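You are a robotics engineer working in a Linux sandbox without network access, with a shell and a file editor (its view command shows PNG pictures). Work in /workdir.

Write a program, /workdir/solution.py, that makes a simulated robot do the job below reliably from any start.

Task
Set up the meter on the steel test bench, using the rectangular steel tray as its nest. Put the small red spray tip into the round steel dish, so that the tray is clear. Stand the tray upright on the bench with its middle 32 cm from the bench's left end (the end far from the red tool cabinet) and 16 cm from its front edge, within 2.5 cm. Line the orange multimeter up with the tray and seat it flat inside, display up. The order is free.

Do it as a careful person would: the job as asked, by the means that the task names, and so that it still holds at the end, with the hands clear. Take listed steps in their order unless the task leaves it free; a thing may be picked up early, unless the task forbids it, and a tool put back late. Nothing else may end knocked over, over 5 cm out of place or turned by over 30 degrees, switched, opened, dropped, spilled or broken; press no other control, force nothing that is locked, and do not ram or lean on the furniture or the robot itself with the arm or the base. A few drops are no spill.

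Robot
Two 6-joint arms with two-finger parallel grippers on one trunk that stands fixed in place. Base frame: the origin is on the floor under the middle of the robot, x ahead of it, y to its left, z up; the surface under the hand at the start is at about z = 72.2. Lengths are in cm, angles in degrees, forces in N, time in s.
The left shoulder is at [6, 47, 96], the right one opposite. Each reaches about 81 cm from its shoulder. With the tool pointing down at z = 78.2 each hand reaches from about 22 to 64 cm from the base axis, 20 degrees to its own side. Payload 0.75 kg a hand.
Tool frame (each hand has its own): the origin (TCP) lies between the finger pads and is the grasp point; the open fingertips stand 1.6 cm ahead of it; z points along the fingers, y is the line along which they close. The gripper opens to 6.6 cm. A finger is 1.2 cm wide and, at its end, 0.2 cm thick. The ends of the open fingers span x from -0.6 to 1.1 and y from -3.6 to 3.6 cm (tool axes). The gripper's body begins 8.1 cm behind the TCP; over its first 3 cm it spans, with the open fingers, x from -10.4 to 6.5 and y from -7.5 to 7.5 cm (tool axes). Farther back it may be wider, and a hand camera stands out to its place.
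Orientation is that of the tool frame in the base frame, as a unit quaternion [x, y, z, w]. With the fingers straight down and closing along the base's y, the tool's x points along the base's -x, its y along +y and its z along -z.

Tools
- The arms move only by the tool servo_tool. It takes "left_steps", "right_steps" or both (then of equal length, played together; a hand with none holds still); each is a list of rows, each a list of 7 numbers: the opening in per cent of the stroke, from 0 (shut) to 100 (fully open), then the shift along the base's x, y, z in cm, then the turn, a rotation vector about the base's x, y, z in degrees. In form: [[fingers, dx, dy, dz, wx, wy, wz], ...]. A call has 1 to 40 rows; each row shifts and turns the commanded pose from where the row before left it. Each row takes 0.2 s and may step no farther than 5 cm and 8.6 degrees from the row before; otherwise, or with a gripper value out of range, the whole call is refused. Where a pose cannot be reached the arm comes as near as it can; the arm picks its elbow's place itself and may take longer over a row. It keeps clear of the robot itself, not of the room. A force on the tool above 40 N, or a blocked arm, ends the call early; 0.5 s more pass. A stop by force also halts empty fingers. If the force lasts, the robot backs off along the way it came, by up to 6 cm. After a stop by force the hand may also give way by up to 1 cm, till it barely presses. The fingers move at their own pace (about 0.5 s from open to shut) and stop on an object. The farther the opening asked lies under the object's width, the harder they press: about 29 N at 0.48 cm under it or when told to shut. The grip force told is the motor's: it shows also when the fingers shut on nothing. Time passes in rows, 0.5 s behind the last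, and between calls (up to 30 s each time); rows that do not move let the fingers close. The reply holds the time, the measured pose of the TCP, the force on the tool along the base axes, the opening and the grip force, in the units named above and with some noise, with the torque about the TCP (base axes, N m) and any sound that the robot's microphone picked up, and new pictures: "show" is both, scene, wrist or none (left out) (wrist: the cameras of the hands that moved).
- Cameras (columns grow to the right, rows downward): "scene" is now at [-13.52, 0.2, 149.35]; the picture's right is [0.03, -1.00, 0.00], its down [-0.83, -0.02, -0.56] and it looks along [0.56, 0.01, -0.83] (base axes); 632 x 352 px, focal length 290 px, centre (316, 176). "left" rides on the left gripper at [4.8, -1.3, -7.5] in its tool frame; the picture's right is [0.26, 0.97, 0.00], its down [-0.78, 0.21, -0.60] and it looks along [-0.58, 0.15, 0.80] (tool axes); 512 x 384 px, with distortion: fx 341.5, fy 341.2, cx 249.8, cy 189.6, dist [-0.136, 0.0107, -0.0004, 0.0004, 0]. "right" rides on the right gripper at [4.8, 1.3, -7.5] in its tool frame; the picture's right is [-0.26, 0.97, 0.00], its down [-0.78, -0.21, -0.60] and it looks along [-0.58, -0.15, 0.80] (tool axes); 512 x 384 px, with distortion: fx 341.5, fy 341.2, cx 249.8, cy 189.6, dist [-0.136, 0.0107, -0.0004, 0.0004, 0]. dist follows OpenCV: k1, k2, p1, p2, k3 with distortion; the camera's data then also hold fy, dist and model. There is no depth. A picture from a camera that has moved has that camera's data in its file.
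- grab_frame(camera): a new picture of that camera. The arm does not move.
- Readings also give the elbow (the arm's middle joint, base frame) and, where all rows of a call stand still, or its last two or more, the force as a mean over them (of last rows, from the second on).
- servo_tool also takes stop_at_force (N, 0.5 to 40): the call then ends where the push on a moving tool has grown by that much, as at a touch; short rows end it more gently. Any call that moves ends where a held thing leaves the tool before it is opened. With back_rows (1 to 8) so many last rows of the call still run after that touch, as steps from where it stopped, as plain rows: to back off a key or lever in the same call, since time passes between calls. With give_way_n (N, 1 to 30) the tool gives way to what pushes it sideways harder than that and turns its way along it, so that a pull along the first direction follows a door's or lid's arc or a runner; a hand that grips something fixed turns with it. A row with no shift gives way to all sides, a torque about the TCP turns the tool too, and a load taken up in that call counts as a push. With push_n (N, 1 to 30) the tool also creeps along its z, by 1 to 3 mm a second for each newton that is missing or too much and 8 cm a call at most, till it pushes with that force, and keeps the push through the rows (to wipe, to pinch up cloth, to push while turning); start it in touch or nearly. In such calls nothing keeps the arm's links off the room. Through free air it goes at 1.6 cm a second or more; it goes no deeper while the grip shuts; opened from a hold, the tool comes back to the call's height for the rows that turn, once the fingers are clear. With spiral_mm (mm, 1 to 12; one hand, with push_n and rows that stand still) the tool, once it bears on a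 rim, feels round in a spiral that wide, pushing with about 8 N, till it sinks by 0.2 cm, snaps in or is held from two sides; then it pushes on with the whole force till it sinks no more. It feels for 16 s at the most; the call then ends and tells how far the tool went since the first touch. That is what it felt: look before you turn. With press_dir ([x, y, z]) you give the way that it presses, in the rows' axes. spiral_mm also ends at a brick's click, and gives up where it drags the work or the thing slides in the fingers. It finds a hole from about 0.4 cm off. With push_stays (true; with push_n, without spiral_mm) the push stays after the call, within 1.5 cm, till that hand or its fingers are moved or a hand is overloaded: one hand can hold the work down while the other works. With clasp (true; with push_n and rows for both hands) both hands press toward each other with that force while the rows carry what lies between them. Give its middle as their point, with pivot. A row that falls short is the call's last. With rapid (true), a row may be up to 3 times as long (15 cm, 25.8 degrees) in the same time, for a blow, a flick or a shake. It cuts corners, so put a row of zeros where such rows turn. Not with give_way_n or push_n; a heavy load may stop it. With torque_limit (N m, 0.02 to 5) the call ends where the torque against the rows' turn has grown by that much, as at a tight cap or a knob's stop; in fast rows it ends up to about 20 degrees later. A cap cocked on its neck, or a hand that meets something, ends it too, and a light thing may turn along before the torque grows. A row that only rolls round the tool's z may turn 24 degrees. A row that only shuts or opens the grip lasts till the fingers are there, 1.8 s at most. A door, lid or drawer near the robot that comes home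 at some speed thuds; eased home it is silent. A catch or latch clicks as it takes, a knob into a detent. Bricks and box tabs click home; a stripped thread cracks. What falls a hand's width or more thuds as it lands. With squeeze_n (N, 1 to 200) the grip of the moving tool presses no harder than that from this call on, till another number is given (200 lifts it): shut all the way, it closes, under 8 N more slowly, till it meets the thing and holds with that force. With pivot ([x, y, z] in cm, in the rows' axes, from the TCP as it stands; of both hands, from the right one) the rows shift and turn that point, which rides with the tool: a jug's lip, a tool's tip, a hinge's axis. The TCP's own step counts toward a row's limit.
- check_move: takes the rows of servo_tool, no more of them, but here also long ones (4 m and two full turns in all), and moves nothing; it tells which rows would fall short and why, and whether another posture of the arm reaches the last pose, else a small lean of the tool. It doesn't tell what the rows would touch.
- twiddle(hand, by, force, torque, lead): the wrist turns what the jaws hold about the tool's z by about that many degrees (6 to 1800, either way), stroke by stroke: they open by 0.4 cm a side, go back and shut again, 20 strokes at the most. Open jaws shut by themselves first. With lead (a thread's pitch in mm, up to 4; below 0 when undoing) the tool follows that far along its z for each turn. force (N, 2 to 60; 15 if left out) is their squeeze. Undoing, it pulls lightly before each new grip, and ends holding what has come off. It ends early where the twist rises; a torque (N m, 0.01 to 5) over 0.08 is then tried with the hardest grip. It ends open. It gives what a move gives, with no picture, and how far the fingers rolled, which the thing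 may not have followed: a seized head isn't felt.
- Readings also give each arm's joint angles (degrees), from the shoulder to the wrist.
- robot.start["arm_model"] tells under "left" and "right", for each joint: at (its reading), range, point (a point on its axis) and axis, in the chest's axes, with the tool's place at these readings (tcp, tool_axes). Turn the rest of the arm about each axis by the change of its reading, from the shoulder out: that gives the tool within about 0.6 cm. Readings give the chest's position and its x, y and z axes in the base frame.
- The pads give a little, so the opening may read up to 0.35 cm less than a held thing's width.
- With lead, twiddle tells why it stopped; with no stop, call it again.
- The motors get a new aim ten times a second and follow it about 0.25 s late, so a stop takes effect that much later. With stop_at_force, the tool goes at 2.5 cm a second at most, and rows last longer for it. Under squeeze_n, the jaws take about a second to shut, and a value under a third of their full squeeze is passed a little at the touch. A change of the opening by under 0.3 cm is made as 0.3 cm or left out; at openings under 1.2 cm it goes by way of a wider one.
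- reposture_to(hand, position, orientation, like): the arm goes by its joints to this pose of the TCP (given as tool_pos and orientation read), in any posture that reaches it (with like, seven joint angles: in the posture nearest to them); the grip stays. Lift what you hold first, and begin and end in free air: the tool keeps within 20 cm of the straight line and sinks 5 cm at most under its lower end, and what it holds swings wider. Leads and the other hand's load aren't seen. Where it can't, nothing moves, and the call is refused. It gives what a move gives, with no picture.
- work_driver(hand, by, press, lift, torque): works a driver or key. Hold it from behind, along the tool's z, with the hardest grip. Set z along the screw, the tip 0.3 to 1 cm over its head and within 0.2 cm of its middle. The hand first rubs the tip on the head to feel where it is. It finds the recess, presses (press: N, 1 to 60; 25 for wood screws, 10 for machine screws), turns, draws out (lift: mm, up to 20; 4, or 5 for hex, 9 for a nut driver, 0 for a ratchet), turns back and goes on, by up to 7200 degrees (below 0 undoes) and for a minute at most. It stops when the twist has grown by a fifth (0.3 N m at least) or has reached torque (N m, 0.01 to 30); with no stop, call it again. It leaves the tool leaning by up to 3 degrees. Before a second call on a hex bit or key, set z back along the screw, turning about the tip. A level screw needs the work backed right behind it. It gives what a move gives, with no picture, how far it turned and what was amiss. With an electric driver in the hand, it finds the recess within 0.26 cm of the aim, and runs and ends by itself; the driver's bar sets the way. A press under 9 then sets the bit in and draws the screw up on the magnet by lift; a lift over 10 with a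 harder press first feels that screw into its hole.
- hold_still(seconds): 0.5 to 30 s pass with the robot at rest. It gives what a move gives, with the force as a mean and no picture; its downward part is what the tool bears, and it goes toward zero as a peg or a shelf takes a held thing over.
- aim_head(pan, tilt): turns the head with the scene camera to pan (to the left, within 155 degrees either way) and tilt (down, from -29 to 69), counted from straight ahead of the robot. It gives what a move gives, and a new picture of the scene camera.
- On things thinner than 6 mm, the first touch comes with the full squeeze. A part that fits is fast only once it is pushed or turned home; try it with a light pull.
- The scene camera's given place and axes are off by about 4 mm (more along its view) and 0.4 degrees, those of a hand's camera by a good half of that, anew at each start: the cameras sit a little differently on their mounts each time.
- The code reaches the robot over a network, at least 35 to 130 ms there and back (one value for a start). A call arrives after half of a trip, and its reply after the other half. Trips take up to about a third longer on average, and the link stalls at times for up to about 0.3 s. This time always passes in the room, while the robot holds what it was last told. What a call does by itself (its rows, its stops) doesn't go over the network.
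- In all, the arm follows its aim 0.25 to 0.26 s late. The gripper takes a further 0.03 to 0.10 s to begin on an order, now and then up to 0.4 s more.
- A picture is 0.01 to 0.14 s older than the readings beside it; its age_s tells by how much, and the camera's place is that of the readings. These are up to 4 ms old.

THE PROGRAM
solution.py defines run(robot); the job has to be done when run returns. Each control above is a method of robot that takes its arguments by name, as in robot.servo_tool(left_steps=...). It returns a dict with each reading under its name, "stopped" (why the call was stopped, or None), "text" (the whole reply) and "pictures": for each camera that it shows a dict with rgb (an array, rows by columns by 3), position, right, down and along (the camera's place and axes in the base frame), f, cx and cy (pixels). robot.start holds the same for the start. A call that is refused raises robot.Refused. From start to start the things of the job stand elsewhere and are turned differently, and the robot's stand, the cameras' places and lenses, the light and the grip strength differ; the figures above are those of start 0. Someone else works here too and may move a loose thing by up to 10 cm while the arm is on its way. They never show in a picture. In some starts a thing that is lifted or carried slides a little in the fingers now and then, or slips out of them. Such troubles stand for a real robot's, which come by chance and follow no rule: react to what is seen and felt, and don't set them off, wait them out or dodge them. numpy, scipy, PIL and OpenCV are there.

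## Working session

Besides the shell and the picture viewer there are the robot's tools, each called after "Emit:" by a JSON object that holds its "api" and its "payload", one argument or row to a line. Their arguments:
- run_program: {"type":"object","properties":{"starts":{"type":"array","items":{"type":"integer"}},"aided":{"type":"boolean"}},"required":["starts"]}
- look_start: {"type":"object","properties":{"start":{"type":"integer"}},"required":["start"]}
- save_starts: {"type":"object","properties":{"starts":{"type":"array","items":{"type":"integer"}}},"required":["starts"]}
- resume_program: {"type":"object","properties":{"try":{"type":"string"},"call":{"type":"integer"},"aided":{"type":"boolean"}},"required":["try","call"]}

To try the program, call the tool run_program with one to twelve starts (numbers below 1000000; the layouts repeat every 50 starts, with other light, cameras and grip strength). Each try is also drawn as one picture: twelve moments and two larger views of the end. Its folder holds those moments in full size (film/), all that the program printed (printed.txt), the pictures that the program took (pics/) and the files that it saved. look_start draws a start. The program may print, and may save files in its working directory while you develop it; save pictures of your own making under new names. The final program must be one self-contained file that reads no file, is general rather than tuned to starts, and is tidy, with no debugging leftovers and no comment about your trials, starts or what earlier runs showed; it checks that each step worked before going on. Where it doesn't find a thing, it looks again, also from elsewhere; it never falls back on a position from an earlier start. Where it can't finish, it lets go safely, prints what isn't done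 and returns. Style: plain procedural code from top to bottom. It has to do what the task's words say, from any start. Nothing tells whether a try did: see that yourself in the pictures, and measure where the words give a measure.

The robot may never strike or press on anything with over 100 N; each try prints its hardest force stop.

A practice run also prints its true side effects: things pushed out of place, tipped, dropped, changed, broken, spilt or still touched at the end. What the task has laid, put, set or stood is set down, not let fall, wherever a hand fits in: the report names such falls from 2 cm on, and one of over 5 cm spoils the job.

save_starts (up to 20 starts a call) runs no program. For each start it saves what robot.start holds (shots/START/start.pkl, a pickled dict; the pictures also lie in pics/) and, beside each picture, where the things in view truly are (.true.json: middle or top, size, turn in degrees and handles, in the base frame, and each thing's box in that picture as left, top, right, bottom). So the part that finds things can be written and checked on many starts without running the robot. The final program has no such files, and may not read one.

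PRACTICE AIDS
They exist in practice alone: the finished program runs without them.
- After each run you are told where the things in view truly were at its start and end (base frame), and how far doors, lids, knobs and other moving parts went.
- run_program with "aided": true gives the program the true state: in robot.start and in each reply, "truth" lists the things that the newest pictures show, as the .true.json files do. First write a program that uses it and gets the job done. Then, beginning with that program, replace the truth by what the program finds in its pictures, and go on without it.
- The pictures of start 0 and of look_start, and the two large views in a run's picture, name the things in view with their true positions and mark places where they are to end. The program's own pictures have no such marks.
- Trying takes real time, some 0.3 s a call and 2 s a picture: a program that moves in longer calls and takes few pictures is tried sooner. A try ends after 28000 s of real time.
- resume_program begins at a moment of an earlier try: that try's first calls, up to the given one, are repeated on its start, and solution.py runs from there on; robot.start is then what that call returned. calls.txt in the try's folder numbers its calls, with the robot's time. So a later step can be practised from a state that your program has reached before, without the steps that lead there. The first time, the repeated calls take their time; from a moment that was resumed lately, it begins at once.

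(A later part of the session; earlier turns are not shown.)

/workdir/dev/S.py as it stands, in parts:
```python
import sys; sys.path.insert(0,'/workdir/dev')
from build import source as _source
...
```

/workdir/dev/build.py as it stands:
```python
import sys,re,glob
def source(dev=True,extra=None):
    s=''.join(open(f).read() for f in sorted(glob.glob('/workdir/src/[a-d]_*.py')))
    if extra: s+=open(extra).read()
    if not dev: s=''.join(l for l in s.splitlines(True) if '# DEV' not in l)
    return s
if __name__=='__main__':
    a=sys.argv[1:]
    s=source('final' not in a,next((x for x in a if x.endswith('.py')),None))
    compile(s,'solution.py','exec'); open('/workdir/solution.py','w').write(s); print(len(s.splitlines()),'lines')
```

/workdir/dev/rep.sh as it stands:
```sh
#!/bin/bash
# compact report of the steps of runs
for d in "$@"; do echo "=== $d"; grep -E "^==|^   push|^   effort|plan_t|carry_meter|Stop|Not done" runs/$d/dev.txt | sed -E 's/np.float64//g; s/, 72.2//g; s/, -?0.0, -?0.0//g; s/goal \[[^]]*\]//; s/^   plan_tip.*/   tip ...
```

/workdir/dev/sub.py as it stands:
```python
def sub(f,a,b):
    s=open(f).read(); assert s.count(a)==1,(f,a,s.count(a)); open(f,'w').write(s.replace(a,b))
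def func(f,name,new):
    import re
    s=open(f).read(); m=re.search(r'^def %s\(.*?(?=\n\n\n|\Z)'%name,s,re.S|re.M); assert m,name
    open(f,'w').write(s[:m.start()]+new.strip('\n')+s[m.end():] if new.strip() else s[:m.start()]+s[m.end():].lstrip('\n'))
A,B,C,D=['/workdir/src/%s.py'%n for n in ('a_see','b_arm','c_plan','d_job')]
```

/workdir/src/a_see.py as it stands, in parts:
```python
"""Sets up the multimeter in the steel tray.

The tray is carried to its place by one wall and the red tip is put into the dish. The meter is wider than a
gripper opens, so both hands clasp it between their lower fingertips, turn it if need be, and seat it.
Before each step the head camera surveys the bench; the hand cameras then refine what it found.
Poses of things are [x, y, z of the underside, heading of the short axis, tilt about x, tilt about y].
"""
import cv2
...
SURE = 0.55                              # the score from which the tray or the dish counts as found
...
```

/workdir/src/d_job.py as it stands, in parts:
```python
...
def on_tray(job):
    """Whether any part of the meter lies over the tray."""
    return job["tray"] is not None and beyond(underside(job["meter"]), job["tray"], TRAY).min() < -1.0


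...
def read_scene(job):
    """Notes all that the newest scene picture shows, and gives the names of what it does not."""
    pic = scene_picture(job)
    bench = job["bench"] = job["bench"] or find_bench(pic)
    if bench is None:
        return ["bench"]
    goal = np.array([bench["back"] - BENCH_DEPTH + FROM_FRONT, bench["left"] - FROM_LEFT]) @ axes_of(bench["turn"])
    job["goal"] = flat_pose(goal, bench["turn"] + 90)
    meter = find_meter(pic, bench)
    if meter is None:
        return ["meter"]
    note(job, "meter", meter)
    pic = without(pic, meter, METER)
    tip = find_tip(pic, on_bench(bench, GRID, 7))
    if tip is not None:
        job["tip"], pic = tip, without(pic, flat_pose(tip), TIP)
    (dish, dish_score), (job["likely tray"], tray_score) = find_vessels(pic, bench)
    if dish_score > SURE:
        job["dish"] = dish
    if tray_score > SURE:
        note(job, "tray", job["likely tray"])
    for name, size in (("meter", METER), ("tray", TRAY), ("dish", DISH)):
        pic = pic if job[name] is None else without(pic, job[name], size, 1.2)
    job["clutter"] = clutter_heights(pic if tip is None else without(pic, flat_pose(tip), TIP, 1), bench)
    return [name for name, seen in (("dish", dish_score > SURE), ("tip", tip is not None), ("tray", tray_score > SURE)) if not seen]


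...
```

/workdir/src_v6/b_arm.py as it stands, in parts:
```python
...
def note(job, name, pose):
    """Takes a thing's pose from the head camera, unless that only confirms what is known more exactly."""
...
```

```bash
cd /workdir; bash dev/rep.sh 038_start116; grep -n "perch" runs/038_start116/dev.txt; awk '/== perch/{f=1} f' runs/038_start116/dev.txt | cut -c1-230 | sed -n 1,140p
```

```text
=== 038_start116

4.4 [] meter [32.3, -8.1, 12.4] tray [37.1, 17.8, 92.2] tip [37.0, 18.0] tray(37.0 17.2 73.9 -90 0) meter(32.2 -8.9 75.0 12 0) effort 9.99 0.21 push right [180. 5.1 3. ] == done True
29.2 [] meter [35.0, -7.1, 26.3] tray [37.1, 17.8, 92.2] tip [37.0, 18.0] tray(37.0 17.2 73.9 -90 0) meter(34.9 -7.9 75.0 26 0) effort 6.83 0.21 push left [0. 5.1 8. ] == done True
57.9 [] meter [30.0, -12.6, 65.0] tray [37.1, 17.8, 92.2] tip [37.0, 18.0] tray(37.0 17.2 73.9 -90 0) meter(29.8 -13.5 75.0 64 0) effort 1.42 0.21 push right [180. 5.1 4.5] == done True
81.6 [] meter [31.1, -8.2, 87.2] tray [37.1, 17.8, 92.2] tip [37.0, 18.0] tray(37.0 17.2 73.9 -90 0) meter(31.0 -9.0 75.0 87 0) effort 0.21 0.21 tray left (0, 0, -90, 0) 0.0 == done True
107.0 [] meter [31.1, -8.2, 87.2] tray [36.4, 10.8, 91.0] tip [36.6, 10.9] tray(36.6 10.2 73.9 -91 0) meter(31.0 -9.0 75.0 87 0) effort 0.21 0.21 tip == done True
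141.2 [] meter [31.1, -8.2, 87.2] tray [36.5, 10.9, 90.1] tip [55.7, -4.3] tray(36.6 10.2 73.9 -91 0) meter(31.0 -9.0 75.0 87 0) effort 0.21 0.21 carry_meter [0.21] == perch [1.8, 0] == done False
197.6 [] meter [38.6, 11.3, 74.2, 90.0, 0.5, -11.7] tray [39.6, 11.2, 90.4] tip [55.7, -4.2] tray(36.6 10.2 73.9 -91 0) meter(38.7 10.3 77.1 89 13) carry_meter [1.22] == done True
239.4 [] meter [39.6, 11.1, 74.3, 89.9, 0.2, -12.5] tray [40.3, 11.0, 90.0] tip [55.7, -4.2] tray(36.7 10.3 73.9 -91 0) meter(40.4 10.3 77.3 89 14) carry_meter [1.32] == done True
281.7 [] meter [40.2, 11.1, 74.5, 89.9, 0.3, -13.3] tray [40.7, 11.0, 89.8] tip [55.7, -4.2] tray(36.9 10.4 73.9 -91 0) meter(41.0 10.3 77.4 89 15) carry_meter [1.43] Stopped: stopped in row 5 (right hand): the force on the tool passed its limit at 40 N (the r
319.8 [] meter [40.2, 10.5, 74.5, 87.7, -0.0, -13.2] tray [36.0, 12.0, 87.8] tip [55.7, -4.2] tray(37.0 11.1 73.9 -93 0) meter(40.5 9.6 77.3 87 14) carry_meter [1.24] == done True
364.2 [] meter [34.7, 12.5, 72.7, 87.3, 0.6, 0.0] tray [35.5, 12.0, 87.2] tip [55.7, -4.2] tray(36.0 11.1 73.9 -94 0) meter(35.3 11.5 75.4 86 0)

138:== perch [1.8, 0]
== perch [1.8, 0]
   #65 l [-0.17  0.02 -0.2 ] [ 83.  42. -42.] F21 r [-0.09  0.02 -0.09] [ 76.  32. -11.] F30
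   carry [ 0.14 -0.01  0.15 -0.66  0.    0.  ] width 9.81 tip(54.9 -5.1 75.0 -112 0) tray(36.6 10.2 73.9 -91 0) meter(38.6 10.2 79.5 89 6)
   #66 l [-0.35 -0.16  0.01] [ 87.  42. -48.] F15 r [-0.2  -0.11 -0.53] [ 80.  32. -16.] F32
   carry [ 0.27  0.14  0.25 -1.08  0.    0.  ] width 9.82 tip(54.9 -5.1 75.0 -112 0) tray(36.6 10.2 73.9 -91 0) meter(38.8 10.4 77.3 89 13)
   #67 l [-0.03  0.06  0.15] [ 86.  43. -48.] F15 r [ 0.13 -0.09  0.36] [ 80.  32. -16.] F21
   #68 l [0.06 0.13 0.19] [ 76.  47. -38.] F15 r [0.1  0.04 0.41] [ 74.  35. -10.] F19
== done False
   #69 l [0.06 0.08 0.09] [-1. 85.  8.] F8 r [-0.05  0.01  0.4 ] [ 2. 91. 14.] F7
   meter [39.06 11.43 72.2  91.07  0.   -0.  ] 1.0 0.9076923076923077
   tip [56. -4.] 4.9697676
   vessels dish [55.39 -3.99] 0.83 tray [38.33 11.37 90.73] 0.55; dish [55.11 -3.87] 0.82 tray [38.33 11.37 90.73] 0.55;
   #71 l [0.03 0.16 0.22] [-1. 64.  4.] F11
   observe left tray [ 1.36 -0.44  0.08 -0.2   0.61 -1.57] view 0.57 found 0.86 chi 11.7 [0.56 0.32 0.36 0.73 1.22 1.06]
   see_meter [ 38.65  11.25  73.95  89.96   0.47 -11.67] 1.0 0.9846153846153847 [0.13 0.14 0.13 0.39 1.21 0.95]
   #72 l [-0.1   0.12  0.13] [-2. 85.  9.] F7
== t 197.6 [] goal [36.5, 10.8, 72.2, 90.0, 0.0, 0.0] meter [38.6, 11.3, 74.2, 90.0, 0.5, -11.7] tray [39.6, 11.2, 72.2, 90.4, -0.0, 0.0] dish [55.4, -4.0, 72.2, -2.5, 0.0, -0.0] tip [55.7, -4.2] tip(54.9 -5.1 75.0 -112 0) tray(36
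   carry_meter [1.22] {'lost': False, 'left': np.float64(-89.64801588371749), 'right': np.float64(80.35198411628251)}
   #73 l [-0.06  0.09  0.09] [-6. 26.  9.] F6 r [ 0.05 -0.13 -0.01] [ 0. 40.  2.] F5
   observe left meter [ 0.12  0.13 -0.28  0.1   0.17 -0.37] view 1.00 found 0.90 chi 1.5 [0.1  0.1  0.36 0.54 0.79 0.7 ]
   observe right meter [ 0.22 -0.09 -0.11  0.02 -0.8  -1.18] view 1.00 found 1.00 chi 6.5 [0.08 0.1  0.27 0.52 0.56 0.56]
   #74 l [-0.02 -0.12 -0.18] [ 75.  46. -38.] F5 r [-0.04 -0.12 -0.23] [80. 25. -9.] F4
   observe left meter [ 0.1  -0.12  0.04 -0.1  -0.74 -0.4 ] view 0.52 found 0.97 chi 2.1 [0.17 0.08 0.16 0.72 0.65 1.18]
   observe right meter [ 0.03 -0.01  0.21 -0.04 -0.05 -0.4 ] view 0.45 found 1.00 chi 1.5 [0.16 0.08 0.18 0.6  0.67 1.18]
   #75 l [-0.16 -0.01 -0.06] [ 83.  44. -46.] F11 r [-0.09 -0.05 -0.14] [ 89.  23. -20.] F16
   observe left meter [-0.01 -0.02  0.01 -0.13 -0.27 -0.42] view 0.48 found 0.92 chi 0.6 [0.06 0.09 0.17 0.82 0.66 1.02]
   observe right meter [-0.   -0.04  0.11 -0.13 -0.31 -0.35] view 0.42 found 1.00 chi 1.1 [0.05 0.06 0.14 0.49 0.53 0.83]
   #76 l [-0.03  0.03 -0.05] [ 86.  43. -48.] F11 r [-0.04 -0.01 -0.05] [ 92.  23. -22.] F17
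   #77 l [-0.12  0.02 -0.03] [ 86.  43. -48.] F12 r [-0.08 -0.09 -0.09] [ 90.  22. -20.] F13
   #78 r [-0.07  0.22  0.  ] [ 89.  22. -18.] F20
   hold [   0.44    0.09    3.16 -181.12    0.      0.  ] width 9.90 [ 38.86  11.23  74.24  89.91   0.47 -11.67] tip(54.9 -5.1 75.0 -112 0) tray(36.6 10.2 73.9 -91 0) meter(38.7 10.5 77.1 89 13)
   #81 l [-0.26 -0.12  0.01] [ 82.  44. -43.] F17 r [-0.15 -0.11 -0.52] [80. 24. -9.] F15
   carry [ 0.22  0.11  0.25 -0.51  0.    0.  ] width 9.88 tip(54.9 -5.1 75.0 -112 0) tray(36.6 10.2 73.9 -91 0) meter(39.6 10.6 79.4 88 14)
   see_meter [ 39.8   11.15  76.59  89.63  -6.61 -12.42] 0.46923076923076923 1.0 [0.09 0.11 0.08 0.46 0.56 0.81]
   see_meter [ 39.68  11.12  76.62  89.24  -6.67 -11.82] 0.4307692307692308 1.0 [0.11 0.11 0.1  0.51 0.43 0.78]
   hold [   0.43   -0.08    3.4  -181.05    0.      0.  ] width 9.88 [ 39.74  11.16  76.61  89.33  -6.58 -12.07] tip(54.9 -5.1 75.0 -112 0) tray(36.6 10.2 73.9 -91 0) meter(39.6 10.6 79.4 88 14)
   #82 l [-0.23  0.03 -0.19] [ 80.  44. -41.] F23 r [-0.03  0.03 -0.17] [79. 24. -9.] F31
   carry [ 0.18 -0.04  0.18 -1.35  0.    0.  ] width 9.88 tip(54.9 -5.1 75.0 -112 0) tray(36.6 10.2 73.9 -91 0) meter(40.4 10.2 79.5 88 13)
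   see_meter [ 40.62  10.9   76.72  89.12  -3.26 -12.68] 0.47692307692307695 1.0 [0.09 0.11 0.08 0.48 0.51 0.79]
   see_meter [ 40.52  10.88  76.75  88.61  -3.43 -12.18] 0.4153846153846154 1.0 [0.12 0.11 0.1  0.48 0.47 0.84]
   hold [   0.41   -0.08    3.41 -180.73    0.      0.  ] width 9.88 [ 40.57  10.91  76.74  88.78  -3.3  -12.37] tip(54.9 -5.1 75.0 -112 0) tray(36.6 10.2 73.9 -91 0) meter(40.4 10.2 79.5 88 13)
   observe left tray [ 0.   -0.03  0.    0.4  -0.02  0.04] view 0.09 found 0.69 chi 0.1 [2.07 0.54 1.18 1.56 3.64 4.03]
   observe right tray [ 0.   -0.06 -0.    0.24 -0.03 -0.02] view 0.07 found 0.36 chi 0.1 [2.1  0.51 1.2  3.78 3.5  4.06]
   #83 l [-0.37  0.12 -0.46] [ 84.  43. -45.] F21 r [-0.45  0.15 -0.  ] [ 85.  23. -15.] F25
   carry [ 0.47 -0.15  0.22  0.43  0.    0.  ] width 9.90 tip(54.9 -5.1 75.0 -112 0) tray(36.7 10.3 73.9 -91 0) meter(40.6 10.1 77.4 90 15)
   see_meter [ 40.94  10.91  74.58  90.58  -0.91 -14.37] 0.4846153846153846 0.9523809523809523 [0.09 0.11 0.08 0.52 0.51 0.85]
   see_meter [ 40.84  10.91  74.63  90.12  -0.89 -13.86] 0.3769230769230769 1.0 [0.12 0.12 0.1  0.49 0.57 0.92]
   hold [   0.45   -0.07    3.42 -180.12    0.      0.  ] width 9.90 [ 40.88  10.93  74.61  90.25  -0.84 -14.03] tip(54.9 -5.1 75.0 -112 0) tray(36.7 10.3 73.9 -91 0) meter(40.6 10.1 77.4 90 15)
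   lower_in tilt [-1.61  0.54] [2.64 2.46] [False False]
   #84 l [-0.42 -0.14 -0.28] [ 86.  44. -48.] F19 r [-0.31 -0.01 -0.48] [ 88.  23. -18.] F28
   carry [ 0.39  0.07  0.37 -0.68  0.    0.  ] width 9.96 tip(54.9 -5.1 75.0 -112 0) tray(36.7 10.3 73.9 -91 0) meter(40.5 10.3 77.3 89 14)
   #85 l [0.03 0.12 0.08] [ 85.  45. -48.] F15 r [ 0.06 -0.05  0.25] [ 89.  24. -19.] F21
   #86 l [-0.01  0.02  0.12] [ 75.  48. -38.] F15 r [ 0.09 -0.17  0.24] [ 79.  26. -10.] F19
== done True
   #87 l [-0.01  0.03  0.18] [-1. 85.  8.] F6 r [-0.09 -0.14  0.31] [ 2. 91. 14.] F8
   meter [40.68 11.44 72.2  90.66  0.    0.  ] 1.0 0.8692307692307693
   tip [56. -4.] 5.1352596
   vessels dish [55.08 -3.89] 0.84 tray [36.65 11.41 89.71] 0.43; dish [55.08 -3.85] 0.83 tray [36.65 11.41 89.71] 0.43;
   #89 l [-0.13 -0.02  0.19] [-2. 65.  3.] F13
   observe left tray [ 1.12 -0.07 -0.13 -0.3   0.28 -2.2 ] view 0.63 found 0.82 chi 26.5 [0.72 0.35 0.35 0.7  1.34 1.29]
   see_meter [ 39.55  11.05  73.96  89.91   0.21 -12.5 ] 1.0 0.9846153846153847 [0.12 0.13 0.12 0.37 1.2  0.95]
   #90 l [-0.07  0.07  0.17] [-3. 85.  8.] F7
== t 239.4 [] goal [36.5, 10.8, 72.2, 90.0, 0.0, 0.0] meter [39.6, 11.1, 74.3, 89.9, 0.2, -12.5] tray [40.3, 11.0, 72.2, 90.0, -0.0, 0.0] dish [55.1, -3.9, 72.2, -2.7, -0.0, -0.0] tip [55.7, -4.2] tip(54.9 -5.1 75.0 -112 0) tray(3
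   carry_meter [1.32] {'lost': False, 'left': np.float64(-90.02939038559944), 'right': np.float64(79.97060961440056)}
   #91 l [-0.04 -0.    0.23] [-7. 26.  9.] F5 r [-0.01  0.27  0.13] [ 0. 41.  1.] F6
   observe left meter [ 0.25  0.33 -0.41  0.14  0.26 -0.41] view 1.00 found 0.95 chi 4.2 [0.09 0.11 0.34 0.51 0.8  0.64]
   observe right meter [ 0.4  -0.02 -0.27 -0.48 -0.46 -1.3 ] view 1.00 found 1.00 chi 7.4 [0.09 0.11 0.28 0.55 0.56 0.58]
   #92 l [-0.02  0.16 -0.19] [ 73.  48. -37.] F5 r [-0.05 -0.17 -0.15] [77. 25. -8.] F5
   observe left meter [ 0.33 -0.31  0.14  0.31 -0.77 -0.66] view 0.57 found 0.99 chi 7.9 [0.16 0.08 0.15 0.67 0.62 1.1 ]
   observe right meter [ 0.13  0.12  0.16 -0.3   0.3  -0.56] view 0.45 found 1.00 chi 2.8 [0.16 0.08 0.18 0.61 0.66 1.19]
   #93 l [-0.12  0.13 -0.18] [ 80.  45. -44.] F11 r [-0.11 -0.2  -0.21] [ 85.  24. -15.] F17
   observe left meter [ 0.04 -0.02  0.08  0.16 -0.12 -0.72] view 0.48 found 0.89 chi 1.5 [0.06 0.08 0.16 0.64 0.63 0.84]
   observe right meter [ 0.05 -0.02  0.08 -0.27  0.04 -0.6 ] view 0.43 found 1.00 chi 1.2 [0.05 0.06 0.13 0.49 0.51 0.82]
   #94 l [-0.13  0.08 -0.2 ] [ 82.  44. -46.] F12 r [ 0.05 -0.   -0.07] [ 87.  23. -18.] F16
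   #95 l [-0.12 -0.01 -0.  ] [ 83.  44. -45.] F12 r [ 0.02  0.04 -0.01] [ 88.  23. -18.] F16
   #96 r [-0.21  0.15 -0.04] [ 85.  23. -15.] F17
   hold [   0.45    0.09    3.18 -181.      0.      0.  ] width 9.81 [ 39.99  11.2   74.34  89.75   0.21 -12.5 ] tip(54.9 -5.1 75.0 -112 0) tray(36.7 10.3 73.9 -91 0) meter(40.3 10.5 77.3 88 14)
   #99 l [-0.3  -0.17 -0.03] [ 78.  45. -40.] F17 r [-0.16 -0.17 -0.51] [78. 24. -8.] F13
   carry [ 0.26  0.18  0.27 -0.74  0.    0.  ] width 9.76 tip(54.9 -5.1 75.0 -112 0) tray(36.7 10.3 73.9 -91 0) meter(41.2 10.6 79.5 87 16)
   see_meter [ 40.96  11.11  76.59  88.75  -6.58 -13.97] 0.46153846153846156 0.9833333333333333 [0.08 0.1  0.07 0.46 0.53 0.79]
   see_meter [ 40.86  11.21  76.56  88.26  -6.43 -13.53] 0.4307692307692308 1.0 [0.1  0.1  0.09 0.49 0.41 0.75]
   hold [   0.53   -0.05    3.47 -180.43    0.      0.  ] width 9.76 [ 40.89  11.17  76.59  88.44  -6.46 -13.59] tip(54.9 -5.1 75.0 -112 0) tray(36.7 10.3 73.9 -91 0) meter(41.2 10.6 79.5 87 16)
   #100 l [-0.16 -0.01 -0.2 ] [ 77.  45. -39.] F20 r [-0.09 -0.03 -0.23] [76. 24. -6.] F18
   carry [ 0.15  0.02  0.21 -0.45  0.    0.  ] width 9.72 tip(54.9 -5.1 75.0 -112 0) tray(36.7 10.3 73.9 -91 0) meter(41.6 10.1 79.7 88 15)
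   see_meter [ 41.38  10.78  76.79  89.52  -3.91 -13.96] 0.46923076923076923 1.0 [0.08 0.09 0.07 0.45 0.48 0.76]
   see_meter [ 41.31  10.9   76.78  89.04  -3.76 -13.49] 0.4076923076923077 1.0 [0.11 0.1  0.09 0.48 0.46 0.83]
   hold [   0.52   -0.05    3.47 -180.      0.      0.  ] width 9.72 [ 41.32  10.85  76.8   89.21  -3.8  -13.55] tip(54.9 -5.1 75.0 -112 0) tray(36.7 10.3 73.9 -91 0) meter(41.6 10.1 79.7 88 15)
   observe left tray [-0.    0.06 -0.01  0.53  0.04  0.05] view 0.07 found 0.64 chi 0.1 [1.98 0.53 1.18 1.98 3.58 3.99]
   observe right tray [-0.    0.12  0.01  0.18  0.07 -0.01] view 0.07 found 0.45 chi 0.3 [2.02 0.51 1.2  3.49 3.46 4.06]
   #101 l [-0.42  0.08 -0.59] [ 81.  44. -43.] F26 r [-0.35  0.16  0.04] [ 82.  24. -13.] F29
   carry [ 0.42 -0.14  0.27 -0.47  0.    0.  ] width 9.78 tip(54.9 -5.1 75.0 -112 0) tray(36.9 10.4 73.9 -91 0) meter(41.9 10.0 77.6 88 16)
   see_meter [ 41.73  10.86  74.62  89.08  -0.12 -15.53] 0.46153846153846156 1.0 [0.09 0.11 0.08 0.52 0.54 0.8 ]
   see_meter [ 41.66  10.91  74.66  88.57  -0.13 -15.03] 0.36153846153846153 1.0 [0.13 0.12 0.1  0.52 0.56 1.03]
   hold [   0.51   -0.07    3.49 -179.11    0.      0.  ] width 9.78 [ 41.69  10.9   74.65  88.73  -0.07 -15.17] tip(54.9 -5.1 75.0 -112 0) tray(36.9 10.4 73.9 -91 0) meter(41.9 10.0 77.6 88 16)
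   lower_in tilt [-1.56 -0.14] [2.67 2.46] [False False]
   #102 l [-0.46 -0.16 -0.02] [ 84.  43. -47.] F16 r [-0.27 -0.03 -0.42] [ 85.  23. -15.] F26
   carry [ 0.39  0.09  0.21 -1.12  0.    0.  ] width 9.87 tip(54.9 -5.1 75.0 -112 0) tray(36.9 10.4 73.9 -91 0) meter(41.7 10.2 77.5 89 16)
   #103 l [ 0.01 -0.06  0.21] [ 83.  45. -47.] F14 r [ 0.11 -0.09  0.3 ] [ 85.  24. -16.] F21
   #104 l [ 0.09 -0.02  0.17] [ 74.  48. -38.] F15 r [ 0.15 -0.05  0.28] [77. 26. -8.] F20
== done True
   #105 l [-0.05 -0.11  0.07] [-2. 85.  7.] F8 r [ 0.16 -0.13  0.14] [ 1. 92. 14.] F8
   meter [41.32 11.49 72.2  90.65  0.    0.  ] 1.0 0.9
   tip [56. -4.] 5.002528
   vessels dish [55.08 -3.86] 0.83 tray [65.77  0.37 90.32] 0.29; dish [55.08 -3.86] 0.83 tray [36.61 11.51 90.07] 0.50;
   #107 l [-0.23  0.23  0.07] [-2. 66.  3.] F13
   observe left tray [ 0.48  0.05 -0.15 -0.33  0.34 -0.54] view 0.51 found 0.73 chi 4.0 [0.45 0.82 0.73 0.65 2.95 1.44]
   see_meter [ 40.2   11.06  74.19  89.91   0.25 -13.28] 1.0 0.9923076923076923 [0.11 0.13 0.11 0.37 1.22 0.97]
   #108 l [0.02 0.07 0.09] [-2. 85.  8.] F7
== t 281.7 [] goal [36.5, 10.8, 72.2, 90.0, 0.0, 0.0] meter [40.2, 11.1, 74.5, 89.9, 0.3, -13.3] tray [40.7, 11.0, 72.2, 89.8, -0.0, 0.0] dish [55.1, -3.9, 72.2, -3.0, 0.0, 0.0] tip [55.7, -4.2] tip(54.9 -5.1 75.0 -112 0) tray(36.
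   carry_meter [1.43] {'lost': False, 'left': np.float64(-90.16326305945825), 'right': np.float64(79.83673694054175)}
   #109 l [ 0.08 -0.13  0.17] [-6. 27.  7.] F5 r [0.07 0.17 0.19] [-0. 41.  2.] F4
   observe left meter [ 0.17  0.26 -0.23  0.05 -0.   -0.34] view 1.00 found 0.95 chi 1.4 [0.08 0.11 0.35 0.5  0.79 0.63]
   observe right meter [ 0.15  0.04 -0.28 -0.77 -0.51 -0.76] view 1.00 found 1.00 chi 3.6 [0.09 0.1  0.28 0.55 0.56 0.59]
   #110 l [-0.03  0.05 -0.01] [ 72.  48. -36.] F4 r [-0.   -0.09 -0.29] [76. 26. -7.] F6
   observe left meter [ 0.15 -0.18 -0.04  0.19 -0.64 -0.38] view 0.55 found 0.99 chi 2.6 [0.17 0.09 0.14 0.68 0.63 1.16]
   observe right meter [ 0.07  0.13  0.05 -0.4   0.15 -0.19] view 0.44 found 1.00 chi 1.2 [0.17 0.08 0.18 0.63 0.67 1.22]
   #111 l [-0.07 -0.05 -0.02] [ 79.  45. -43.] F11 r [-0.04  0.02 -0.11] [ 84.  24. -15.] F16
   observe left meter [ 0.04 -0.04 -0.03  0.27 -0.3  -0.54] view 0.48 found 0.92 chi 0.6 [0.06 0.09 0.16 0.64 0.65 0.84]
   observe right meter [ 0.09 -0.07 -0.   -0.27 -0.07 -0.25] view 0.43 found 1.00 chi 0.7 [0.05 0.07 0.13 0.5  0.51 0.85]
   #112 l [-0.03  0.04 -0.05] [ 81.  44. -45.] F12 r [-0.11 -0.05  0.02] [ 86.  23. -16.] F16
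   #113 l [-0.09  0.07 -0.02] [ 82.  44. -45.] F12 r [-0.01 -0.1  -0.01] [ 86.  23. -16.] F16
   #114 r [-0.13  0.14  0.06] [ 83.  23. -13.] F19
   hold [   0.36    0.14    3.17 -181.8     0.      0.  ] width 9.77 [ 40.44  11.23  74.45  89.6    0.25 -13.28] tip(54.9 -5.1 75.0 -112 0) tray(36.9 10.4 73.9 -91 0) meter(40.8 10.5 77.4 87 15)
   #117 l [-0.36  0.24 -0.73] [ 78.  46. -40.] F13 r [ 0.63 -0.14  1.56] [76. 24. -5.] F21
   carry [-0.14 -0.12 -0.41 -6.76  0.    0.  ] width 9.76 tip(54.9 -5.1 75.0 -112 0) tray(37.0 11.2 73.9 -93 0) meter(41.5 10.4 78.8 81 22)
   see_meter [ 40.84  12.34  76.35  79.04  13.07 -14.  ] 0.3923076923076923 0.8823529411764706 [0.18 0.22 0.21 1.03 0.75 1.27]
   see_meter [ 41.    12.01  76.06  79.73  13.79 -15.23] 0.3769230769230769 1.0 [0.11 0.1  0.06 0.4  0.81 1.06]
   hold [   0.46   -0.13    3.32 -178.74    0.      0.  ] width 9.76 [ 40.99  12.08  76.12  79.78  13.14 -15.06] tip(54.9 -5.1 75.0 -112 0) tray(37.0 11.2 73.9 -93 0) meter(41.5 10.4 78.8 81 22)
Stopped: stopped in row 5 (right hand): the force on the tool passed its limit at 40 N (the readings are from after the stop); the commanded pose is now the measured one
   carry [ -0.45  -0.14  -0.75 -11.12   0.     0.  ] width 9.90 tip(54.9 -5.1 75.0 -112 0) tray(37.0 11.1 73.9 -93 0) meter(41.4 10.1 77.5 80 15)
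   #119 l [0.1  0.02 0.2 ] [ 77.  45. -39.] F14 r [0.07 0.03 0.56] [78. 25. -8.] F21
   #120 l [ 0.05 -0.03  0.2 ] [ 68.  51. -29.] F8 r [0.13 0.06 0.4 ] [71. 27. -1.] F19
== done False
   #121 l [0.15 0.05 0.04] [-2. 85.  7.] F8 r [0.25 0.02 0.45] [ 1. 91. 15.] F8
   meter [40.71 10.81 72.2  88.72  0.    0.  ] 1.0 0.8538461538461538
   tip [56. -4.] 5.0019026
   vessels dish [55.27 -3.93] 0.84 tray [36.97 12.02 87.33] 0.60; dish [55.22 -3.91] 0.83 tray [36.92 11.99 87.35] 0.60;
   #123 l [-0.03  0.04  0.24] [-2. 63.  3.] F12
   observe left tray [-1.19 -0.09  0.04  0.4   0.13  0.59] view 0.41 found 1.00 chi 5.1 [0.98 0.67 0.64 0.45 2.53 3.43]
   see_meter [ 40.16  10.47  74.11  87.67  -0.04 -13.2 ] 1.0 0.9846153846153847 [0.16 0.15 0.15 0.42 1.23 0.97]
```

```bash
cd /workdir; cat > /tmp/e3.py <<'EOF'
import sys; sys.path.insert(0,'/workdir/dev')
from sub import *
sub(D,'''    if tray_score > SURE:
        note(job, "tray", job["likely tray"])''','''    if tray_score > SURE and not on_tray(job):
        note(job, "tray", job["likely tray"])''')
sub(A,'''"""Sets up the multimeter in the steel tray.

The tray is carried to its place by one wall and the red tip is put into the dish. The meter is wider than a
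gripper opens, so both hands clasp it between their lower fingertips, turn it if need be, and seat it.
Before each step the head camera surveys the bench; the hand cameras then refine what it found.
''','''"""Sets up the multimeter in the steel tray.

The meter is slid into line beside the tray's place with shut fingers, the tray is carried there by one wall, and
the red tip is put into the dish. The meter is wider than a gripper opens, so both hands then clasp it between
their lower fingertips and seat it. Before each step the head camera surveys the bench, which also checks the
step before; the hand cameras refine what it found.
''')
EOF
python3 /tmp/e3.py; python3 dev/build.py
```

```text
1443 lines
```

Emit:
{"api": "run_program", "payload": {
  "starts": [200,201,208,217,220,221,222,223,225,226,227,228],
  "aided": true
}}

```text
start 200: the program ran to its end; ended at 191 s after 71 calls; force stops 0; side effects: none; picture: runs/039_start200/film.png
truly, at the start (base frame, cm): red spray tip middle [38.6, 22.0, 74.0], turned -90.0 degrees; parts dish top [53.3, 2.8, 73.6], turned -103.0 degrees; steel drip tray middle [38.6, 22.0, 73.9], turned -90.0 degrees; the steel test bench top [37.0, 15.0, 72.2], turned -90.0 degrees; orange multimeter middle [27.4, -6.4, 75.0], turned 5.0 degrees; drip tray top [38.6, 22.0, 72.6], turned -90.0 degrees; steel parts dish middle [53.3, 2.8, 74.3], turned -103.0 degrees
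truly, at the end (base frame, cm): red spray tip middle [52.5, 4.1, 75.0], turned -125.0 degrees; parts dish top [53.3, 2.8, 73.6], turned -103.0 degrees; steel drip tray middle [32.1, 10.1, 73.9], turned -91.0 degrees; the steel test bench top [37.0, 15.0, 72.2], turned -90.0 degrees; orange multimeter middle [32.1, 10.1, 75.4], turned 90.0 degrees; motor shaft middle [27.8, -59.4, 83.5], turned to 0.0 degrees (shut 0.0, open 360.0); brass hose nipple middle [22.0, -36.2, 73.9], turned -50.0 degrees; brass hose union middle [42.6, -39.4, 73.7], turned -110.0 degrees; black spray gun middle [51.9, -23.7, 73.8], turned -80.0 degrees
truly, parts that move: motor shaft turns from 0 (shut) to 360 (open) degrees: 0 at the start, 0 to 0 on the way, 0 at the end; speed dial of the drive turns from 0 (shut) to 240 (open) degrees: 0 at the start, 0 to 0 on the way, 0 at the end
TTTTTT Done.

start 201: the program ran to its end; ended at 172 s after 66 calls; force stops 0; side effects: none; picture: runs/039_start201/film.png
truly, at the start (base frame, cm): red spray tip middle [47.0, 20.5, 74.0], turned -90.0 degrees; parts dish top [67.1, 14.0, 73.6], turned -113.0 degrees; steel drip tray middle [47.0, 20.5, 73.9], turned -90.0 degrees; the steel test bench top [52.0, 10.0, 72.2], turned -90.0 degrees; orange multimeter middle [38.0, -13.0, 75.0], turned 77.0 degrees; drip tray top [47.0, 20.5, 72.6], turned -90.0 degrees; steel parts dish middle [67.1, 14.0, 74.3], turned -113.0 degrees
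truly, at the end (base frame, cm): red spray tip middle [67.4, 14.1, 75.0], turned -41.0 degrees; parts dish top [67.1, 14.0, 73.6], turned -113.0 degrees; steel drip tray middle [45.5, 4.8, 73.9], turned -90.0 degrees; the steel test bench top [52.0, 10.0, 72.2], turned -90.0 degrees; orange multimeter middle [45.4, 4.8, 75.4], turned 90.0 degrees; brass hose nipple middle [37.0, -41.2, 73.9], turned -50.0 degrees; motor shaft middle [42.8, -64.4, 83.5], turned to 0.0 degrees (shut 0.0, open 360.0); brass hose union middle [51.0, -40.9, 73.7], turned -110.0 degrees
truly, parts that move: motor shaft turns from 0 (shut) to 360 (open) degrees: 0 at the start, 0 to 0 on the way, 0 at the end
TTTTT Done.

start 208: the program ran to its end; ended at 140 s after 55 calls; force stops 0; side effects: none; picture: runs/039_start208/film.png
truly, at the start (base frame, cm): red spray tip middle [34.6, 17.0, 74.0], turned -90.0 degrees; parts dish top [56.4, -7.0, 73.6], turned 85.0 degrees; steel drip tray middle [34.6, 17.0, 73.9], turned -90.0 degrees; the steel test bench top [42.0, 10.0, 72.2], turned -90.0 degrees; orange multimeter middle [29.0, -13.1, 75.0], turned 91.0 degrees; drip tray top [34.6, 17.0, 72.6], turned -90.0 degrees; steel parts dish middle [56.4, -7.0, 74.3], turned 85.0 degrees; black spray gun middle [47.9, -28.7, 73.8], turned -80.0 degrees; black filter housing middle [64.6, -23.3, 76.6], turned -90.0 degrees; brass hose nipple middle [27.0, -41.2, 73.9], turned -50.0 degrees
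truly, at the end (base frame, cm): red spray tip middle [54.4, -7.7, 75.0], turned -129.0 degrees; parts dish top [56.4, -7.0, 73.6], turned 85.0 degrees; steel drip tray middle [36.3, 4.6, 73.9], turned -92.0 degrees; the steel test bench top [42.0, 10.0, 72.2], turned -90.0 degrees; orange multimeter middle [36.1, 4.6, 75.4], turned 88.0 degrees; brass hose nipple middle [27.0, -41.2, 73.9], turned -50.0 degrees; motor shaft middle [32.8, -64.4, 83.5], turned to 0.0 degrees (shut 0.0, open 360.0); brass hose union middle [38.6, -44.4, 73.7], turned -110.0 degrees; black spray gun middle [47.9, -28.7, 73.8], turned -80.0 degrees
truly, parts that move: motor shaft turns from 0 (shut) to 360 (open) degrees: 0 at the start, 0 to 0 on the way, 0 at the end
TTTT Done.

start 217: the program ran to its end; ended at 188 s after 71 calls; force stops 0; side effects: none; picture: runs/039_start217/film.png
truly, at the start (base frame, cm): red spray tip middle [32.0, 21.5, 74.0], turned -90.0 degrees; parts dish top [52.0, 11.5, 73.6], turned 2.0 degrees; steel drip tray middle [32.0, 21.5, 73.9], turned -90.0 degrees; the steel test bench top [37.0, 10.0, 72.2], turned -90.0 degrees; orange multimeter middle [28.2, -13.2, 75.0], turned -176.0 degrees; drip tray top [32.0, 21.5, 72.6], turned -90.0 degrees; steel parts dish middle [52.0, 11.5, 74.3], turned 2.0 degrees; black spray gun middle [45.3, -24.2, 73.8], turned -80.0 degrees; black filter housing middle [62.0, -18.9, 76.6], turned -90.0 degrees; drive isolator middle [68.6, -16.1, 120.9], turned to 0.0 degrees (shut 0.0, open 90.0); brass hose union middle [36.0, -39.9, 73.7], turned -110.0 degrees
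truly, at the end (base frame, cm): red spray tip middle [52.9, 12.1, 75.0], turned -71.0 degrees; parts dish top [52.0, 11.5, 73.6], turned 2.0 degrees; steel drip tray middle [32.9, 5.7, 73.9], turned -91.0 degrees; the steel test bench top [37.0, 10.0, 72.2], turned -90.0 degrees; orange multimeter middle [32.8, 5.5, 75.4], turned -91.0 degrees; brass hose nipple middle [22.0, -41.2, 73.9], turned -50.0 degrees; motor shaft middle [27.8, -64.4, 83.5], turned to 0.0 degrees (shut 0.0, open 360.0); brass hose union middle [36.0, -39.9, 73.7], turned -110.0 degrees; black spray gun middle [45.3, -24.2, 73.8], turned -80.0 degrees
truly, parts that move: drive isolator turns from 0 (shut) to 90 (open) degrees: 0 at the start, 0 to 0 on the way, 0 at the end; motor shaft turns from 0 (shut) to 360 (open) degrees: 0 at the start, 0 to 0 on the way, 0 at the end
TTTTTT Done.

start 220: the program ran to its end; ended at 112 s after 47 calls; force stops 0; side effects: none; picture: runs/039_start220/film.png
truly, at the start (base frame, cm): red spray tip middle [37.0, 20.0, 74.0], turned -90.0 degrees; parts dish top [56.1, -2.6, 73.6], turned -13.0 degrees; steel drip tray middle [37.0, 20.0, 73.9], turned -90.0 degrees; the steel test bench top [42.0, 10.0, 72.2], turned -90.0 degrees; orange multimeter middle [30.7, -9.9, 75.0], turned -88.0 degrees; drip tray top [37.0, 20.0, 72.6], turned -90.0 degrees; steel parts dish middle [56.1, -2.6, 74.3], turned -13.0 degrees; black spray gun middle [50.3, -25.6, 73.8], turned -80.0 degrees; brass hose nipple middle [27.0, -41.2, 73.9], turned -50.0 degrees; brass hose union middle [41.0, -41.3, 73.7], turned -110.0 degrees; black filter housing middle [67.0, -20.3, 76.6], turned -90.0 degrees
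truly, at the end (base frame, cm): red spray tip middle [57.4, -1.3, 75.0], turned -125.0 degrees; parts dish top [56.1, -2.6, 73.6], turned -13.0 degrees; steel drip tray middle [37.7, 4.9, 73.9], turned -90.0 degrees; the steel test bench top [42.0, 10.0, 72.2], turned -90.0 degrees; orange multimeter middle [37.6, 4.8, 75.4], turned -89.0 degrees; brass hose nipple middle [27.0, -41.2, 73.9], turned -50.0 degrees; motor shaft middle [32.8, -64.4, 83.5], turned to 0.0 degrees (shut 0.0, open 360.0); brass hose union middle [41.0, -41.3, 73.7], turned -110.0 degrees; black spray gun middle [50.3, -25.6, 73.8], turned -80.0 degrees
truly, parts that move: motor shaft turns from 0 (shut) to 360 (open) degrees: 0 at the start, 0 to 0 on the way, 0 at the end
TTT Done.

start 221: the program ran to its end; ended at 165 s after 63 calls; force stops 0; side effects: none; picture: runs/039_start221/film.png
truly, at the start (base frame, cm): red spray tip middle [37.0, 13.1, 74.0], turned -90.0 degrees; parts dish top [56.0, 9.1, 73.6], turned -77.0 degrees; steel drip tray middle [37.0, 13.1, 73.9], turned -90.0 degrees; the steel test bench top [42.0, 10.0, 72.2], turned -90.0 degrees; orange multimeter middle [27.5, -21.0, 75.0], turned 94.0 degrees; drip tray top [37.0, 13.1, 72.6], turned -90.0 degrees; steel parts dish middle [56.0, 9.1, 74.3], turned -77.0 degrees; brass hose nipple middle [27.0, -41.2, 73.9], turned -50.0 degrees; black spray gun middle [50.3, -32.6, 73.8], turned -80.0 degrees
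truly, at the end (base frame, cm): red spray tip middle [55.2, 10.9, 75.0], turned -73.0 degrees; parts dish top [56.0, 9.1, 73.6], turned -77.0 degrees; steel drip tray middle [36.7, 5.0, 73.9], turned -91.0 degrees; the steel test bench top [42.0, 10.0, 72.2], turned -90.0 degrees; orange multimeter middle [36.5, 4.9, 75.4], turned 89.0 degrees; brass hose nipple middle [27.0, -41.2, 73.9], turned -50.0 degrees; motor shaft middle [32.8, -64.4, 83.5], turned to 0.0 degrees (shut 0.0, open 360.0); brass hose union middle [41.0, -48.3, 73.7], turned -110.0 degrees; black spray gun middle [50.3, -32.6, 73.8], turned -80.0 degrees
truly, parts that move: motor shaft turns from 0 (shut) to 360 (open) degrees: 0 at the start, 0 to 0 on the way, 0 at the end
TTTTT Done.

start 222: the program ran to its end; ended at 137 s after 55 calls; force stops 0; side effects: none; picture: runs/039_start222/film.png
truly, at the start (base frame, cm): red spray tip middle [42.7, 27.0, 74.0], turned -90.0 degrees; parts dish top [62.7, 12.0, 73.6], turned -90.0 degrees; steel drip tray middle [42.7, 27.0, 73.9], turned -90.0 degrees; the steel test bench top [42.0, 20.0, 72.2], turned -90.0 degrees; orange multimeter middle [31.6, -9.9, 75.0], turned -133.0 degrees; drip tray top [42.7, 27.0, 72.6], turned -90.0 degrees; brass hose nipple middle [27.0, -31.2, 73.9], turned -50.0 degrees; black spray gun middle [56.0, -18.7, 73.8], turned -80.0 degrees; brass hose union middle [46.7, -34.4, 73.7], turned -110.0 degrees; steel parts dish middle [62.7, 12.0, 74.3], turned -90.0 degrees
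truly, at the end (base frame, cm): red spray tip middle [62.6, 12.1, 75.0], turned -33.0 degrees; parts dish top [62.7, 12.0, 73.6], turned -90.0 degrees; steel drip tray middle [37.5, 15.2, 73.9], turned -89.0 degrees; the steel test bench top [42.0, 20.0, 72.2], turned -90.0 degrees; orange multimeter middle [37.6, 15.2, 75.4], turned -90.0 degrees; motor shaft middle [32.8, -54.4, 83.5], turned to 0.0 degrees (shut 0.0, open 360.0); brass hose nipple middle [27.0, -31.2, 73.9], turned -50.0 degrees; brass hose union middle [46.7, -34.4, 73.7], turned -110.0 degrees
truly, parts that move: motor shaft turns from 0 (shut) to 360 (open) degrees: 0 at the start, 0 to 0 on the way, 0 at the end
TTTT Done.

start 223: the program ran to its end; ended at 141 s after 55 calls; force stops 0; side effects: none; picture: runs/039_start223/film.png
truly, at the start (base frame, cm): red spray tip middle [41.3, 22.0, 74.0], turned -90.0 degrees; parts dish top [56.1, 4.8, 73.6], turned -170.0 degrees; steel drip tray middle [41.3, 22.0, 73.9], turned -90.0 degrees; the steel test bench top [42.0, 15.0, 72.2], turned -90.0 degrees; orange multimeter middle [32.2, -11.9, 75.0], turned -128.0 degrees; drip tray top [41.3, 22.0, 72.6], turned -90.0 degrees; steel parts dish middle [56.1, 4.8, 74.3], turned -170.0 degrees; black spray gun middle [54.6, -23.7, 73.8], turned -80.0 degrees; brass hose nipple middle [27.0, -36.2, 73.9], turned -50.0 degrees; black filter housing middle [71.3, -18.3, 76.6], turned -90.0 degrees; brass hose union middle [45.3, -39.4, 73.7], turned -110.0 degrees
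truly, at the end (base frame, cm): red spray tip middle [56.4, 4.8, 75.0], turned -50.0 degrees; parts dish top [56.1, 4.8, 73.6], turned -170.0 degrees; steel drip tray middle [37.2, 10.2, 73.9], turned -90.0 degrees; the steel test bench top [42.0, 15.0, 72.2], turned -90.0 degrees; orange multimeter middle [37.0, 10.3, 75.4], turned -89.0 degrees; motor shaft middle [32.8, -59.4, 83.5], turned to 0.0 degrees (shut 0.0, open 360.0); brass hose nipple middle [27.0, -36.2, 73.9], turned -50.0 degrees; brass hose union middle [45.3, -39.4, 73.7], turned -110.0 degrees
truly, parts that move: motor shaft turns from 0 (shut) to 360 (open) degrees: 0 at the start, 0 to 0 on the way, 0 at the end
TTTT Done.

start 225: the program ran to its end; ended at 116 s after 47 calls; force stops 0; side effects: none; picture: runs/039_start225/film.png
truly, at the start (base frame, cm): red spray tip middle [37.0, 26.1, 74.0], turned -90.0 degrees; parts dish top [58.3, 9.9, 73.6], turned 7.0 degrees; steel drip tray middle [37.0, 26.1, 73.9], turned -90.0 degrees; the steel test bench top [42.0, 15.0, 72.2], turned -90.0 degrees; orange multimeter middle [30.4, -5.3, 75.0], turned 84.0 degrees; drip tray top [37.0, 26.1, 72.6], turned -90.0 degrees; steel parts dish middle [58.3, 9.9, 74.3], turned 7.0 degrees
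truly, at the end (base frame, cm): red spray tip middle [59.0, 10.4, 75.0], turned -47.0 degrees; parts dish top [58.3, 9.9, 73.6], turned 7.0 degrees; steel drip tray middle [37.3, 10.3, 73.9], turned -91.0 degrees; the steel test bench top [42.0, 15.0, 72.2], turned -90.0 degrees; orange multimeter middle [37.1, 10.3, 75.4], turned 89.0 degrees; motor shaft middle [32.8, -59.4, 83.5], turned to 0.0 degrees (shut 0.0, open 360.0); brass hose nipple middle [27.0, -36.2, 73.9], turned -50.0 degrees; brass hose union middle [41.0, -35.2, 73.7], turned -110.0 degrees; black spray gun middle [50.3, -19.5, 73.8], turned -80.0 degrees
truly, parts that move: motor shaft turns from 0 (shut) to 360 (open) degrees: 0 at the start, 0 to 0 on the way, 0 at the end
TTT Done.

start 226: the program ran to its end; ended at 202 s after 71 calls; force stops 0; side effects: none; picture: runs/039_start226/film.png
truly, at the start (base frame, cm): red spray tip middle [37.0, 13.3, 74.0], turned -90.0 degrees; parts dish top [57.0, -8.5, 73.6], turned -156.0 degrees; steel drip tray middle [37.0, 13.3, 73.9], turned -90.0 degrees; the steel test bench top [42.0, 10.0, 72.2], turned -90.0 degrees; orange multimeter middle [33.2, -18.1, 75.0], turned 3.0 degrees; drip tray top [37.0, 13.3, 72.6], turned -90.0 degrees; steel parts dish middle [57.0, -8.5, 74.3], turned -156.0 degrees; black spray gun middle [50.3, -32.4, 73.8], turned -80.0 degrees; black filter housing middle [67.0, -27.1, 76.6], turned -90.0 degrees; brass hose nipple middle [27.0, -41.2, 73.9], turned -50.0 degrees; brass hose union middle [41.0, -48.1, 73.7], turned -110.0 degrees
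truly, at the end (base frame, cm): red spray tip middle [55.8, -9.9, 75.0], turned -127.0 degrees; parts dish top [57.0, -8.5, 73.6], turned -156.0 degrees; steel drip tray middle [37.1, 4.7, 73.9], turned -90.0 degrees; the steel test bench top [42.0, 10.0, 72.2], turned -90.0 degrees; orange multimeter middle [37.1, 4.7, 75.4], turned -89.0 degrees; brass hose nipple middle [27.0, -41.2, 73.9], turned -50.0 degrees; motor shaft middle [32.8, -64.4, 83.5], turned to 0.0 degrees (shut 0.0, open 360.0); brass hose union middle [41.0, -48.1, 73.7], turned -110.0 degrees; black spray gun middle [50.3, -32.4, 73.8], turned -80.0 degrees
truly, parts that move: motor shaft turns from 0 (shut) to 360 (open) degrees: 0 at the start, 0 to 0 on the way, 0 at the end
TTTTTT Done.

start 227: the program ran to its end; ended at 141 s after 56 calls; force stops 0; side effects: none; picture: runs/039_start227/film.png
truly, at the start (base frame, cm): red spray tip middle [40.2, 22.0, 74.0], turned -90.0 degrees; parts dish top [57.6, 4.4, 73.6], turned -21.0 degrees; steel drip tray middle [40.2, 22.0, 73.9], turned -90.0 degrees; the steel test bench top [42.0, 15.0, 72.2], turned -90.0 degrees; orange multimeter middle [31.0, -15.5, 75.0], turned -112.0 degrees; drip tray top [40.2, 22.0, 72.6], turned -90.0 degrees; steel parts dish middle [57.6, 4.4, 74.3], turned -21.0 degrees; brass hose nipple middle [27.0, -36.2, 73.9], turned -50.0 degrees
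truly, at the end (base frame, cm): red spray tip middle [58.8, 3.7, 75.0], turned -36.0 degrees; parts dish top [57.6, 4.4, 73.6], turned -21.0 degrees; steel drip tray middle [36.9, 10.4, 73.9], turned -90.0 degrees; the steel test bench top [42.0, 15.0, 72.2], turned -90.0 degrees; orange multimeter middle [36.8, 10.5, 75.4], turned -90.0 degrees; motor shaft middle [32.8, -59.4, 83.5], turned to 0.0 degrees (shut 0.0, open 360.0); brass hose nipple middle [27.0, -36.2, 73.9], turned -50.0 degrees; brass hose union middle [44.2, -39.4, 73.7], turned -110.0 degrees
truly, parts that move: motor shaft turns from 0 (shut) to 360 (open) degrees: 0 at the start, 0 to 0 on the way, 0 at the end
TTTT Done.

start 228: the program ran to its end; ended at 224 s after 79 calls; force stops 0; side effects: none; picture: runs/039_start228/film.png
truly, at the start (base frame, cm): red spray tip middle [42.0, 21.2, 74.0], turned -90.0 degrees; parts dish top [62.9, 12.7, 73.6], turned -102.0 degrees; steel drip tray middle [42.0, 21.2, 73.9], turned -90.0 degrees; the steel test bench top [47.0, 10.0, 72.2], turned -90.0 degrees; orange multimeter middle [35.8, -16.1, 75.0], turned 173.0 degrees; drip tray top [42.0, 21.2, 72.6], turned -90.0 degrees; steel parts dish middle [62.9, 12.7, 74.3], turned -102.0 degrees
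truly, at the end (base frame, cm): red spray tip middle [61.5, 13.8, 75.0], turned -68.0 degrees; parts dish top [62.9, 12.7, 73.6], turned -102.0 degrees; steel drip tray middle [41.8, 4.8, 73.9], turned -91.0 degrees; the steel test bench top [47.0, 10.0, 72.2], turned -90.0 degrees; orange multimeter middle [41.7, 4.8, 75.4], turned 89.0 degrees; brass hose nipple middle [32.0, -41.2, 73.9], turned -50.0 degrees; motor shaft middle [37.8, -64.4, 83.5], turned to 0.0 degrees (shut 0.0, open 360.0); brass hose union middle [46.0, -40.2, 73.7], turned -110.0 degrees
truly, parts that move: motor shaft turns from 0 (shut) to 360 (open) degrees: 0 at the start, 0 to 0 on the way, 0 at the end
TTTTTTT Done.
```

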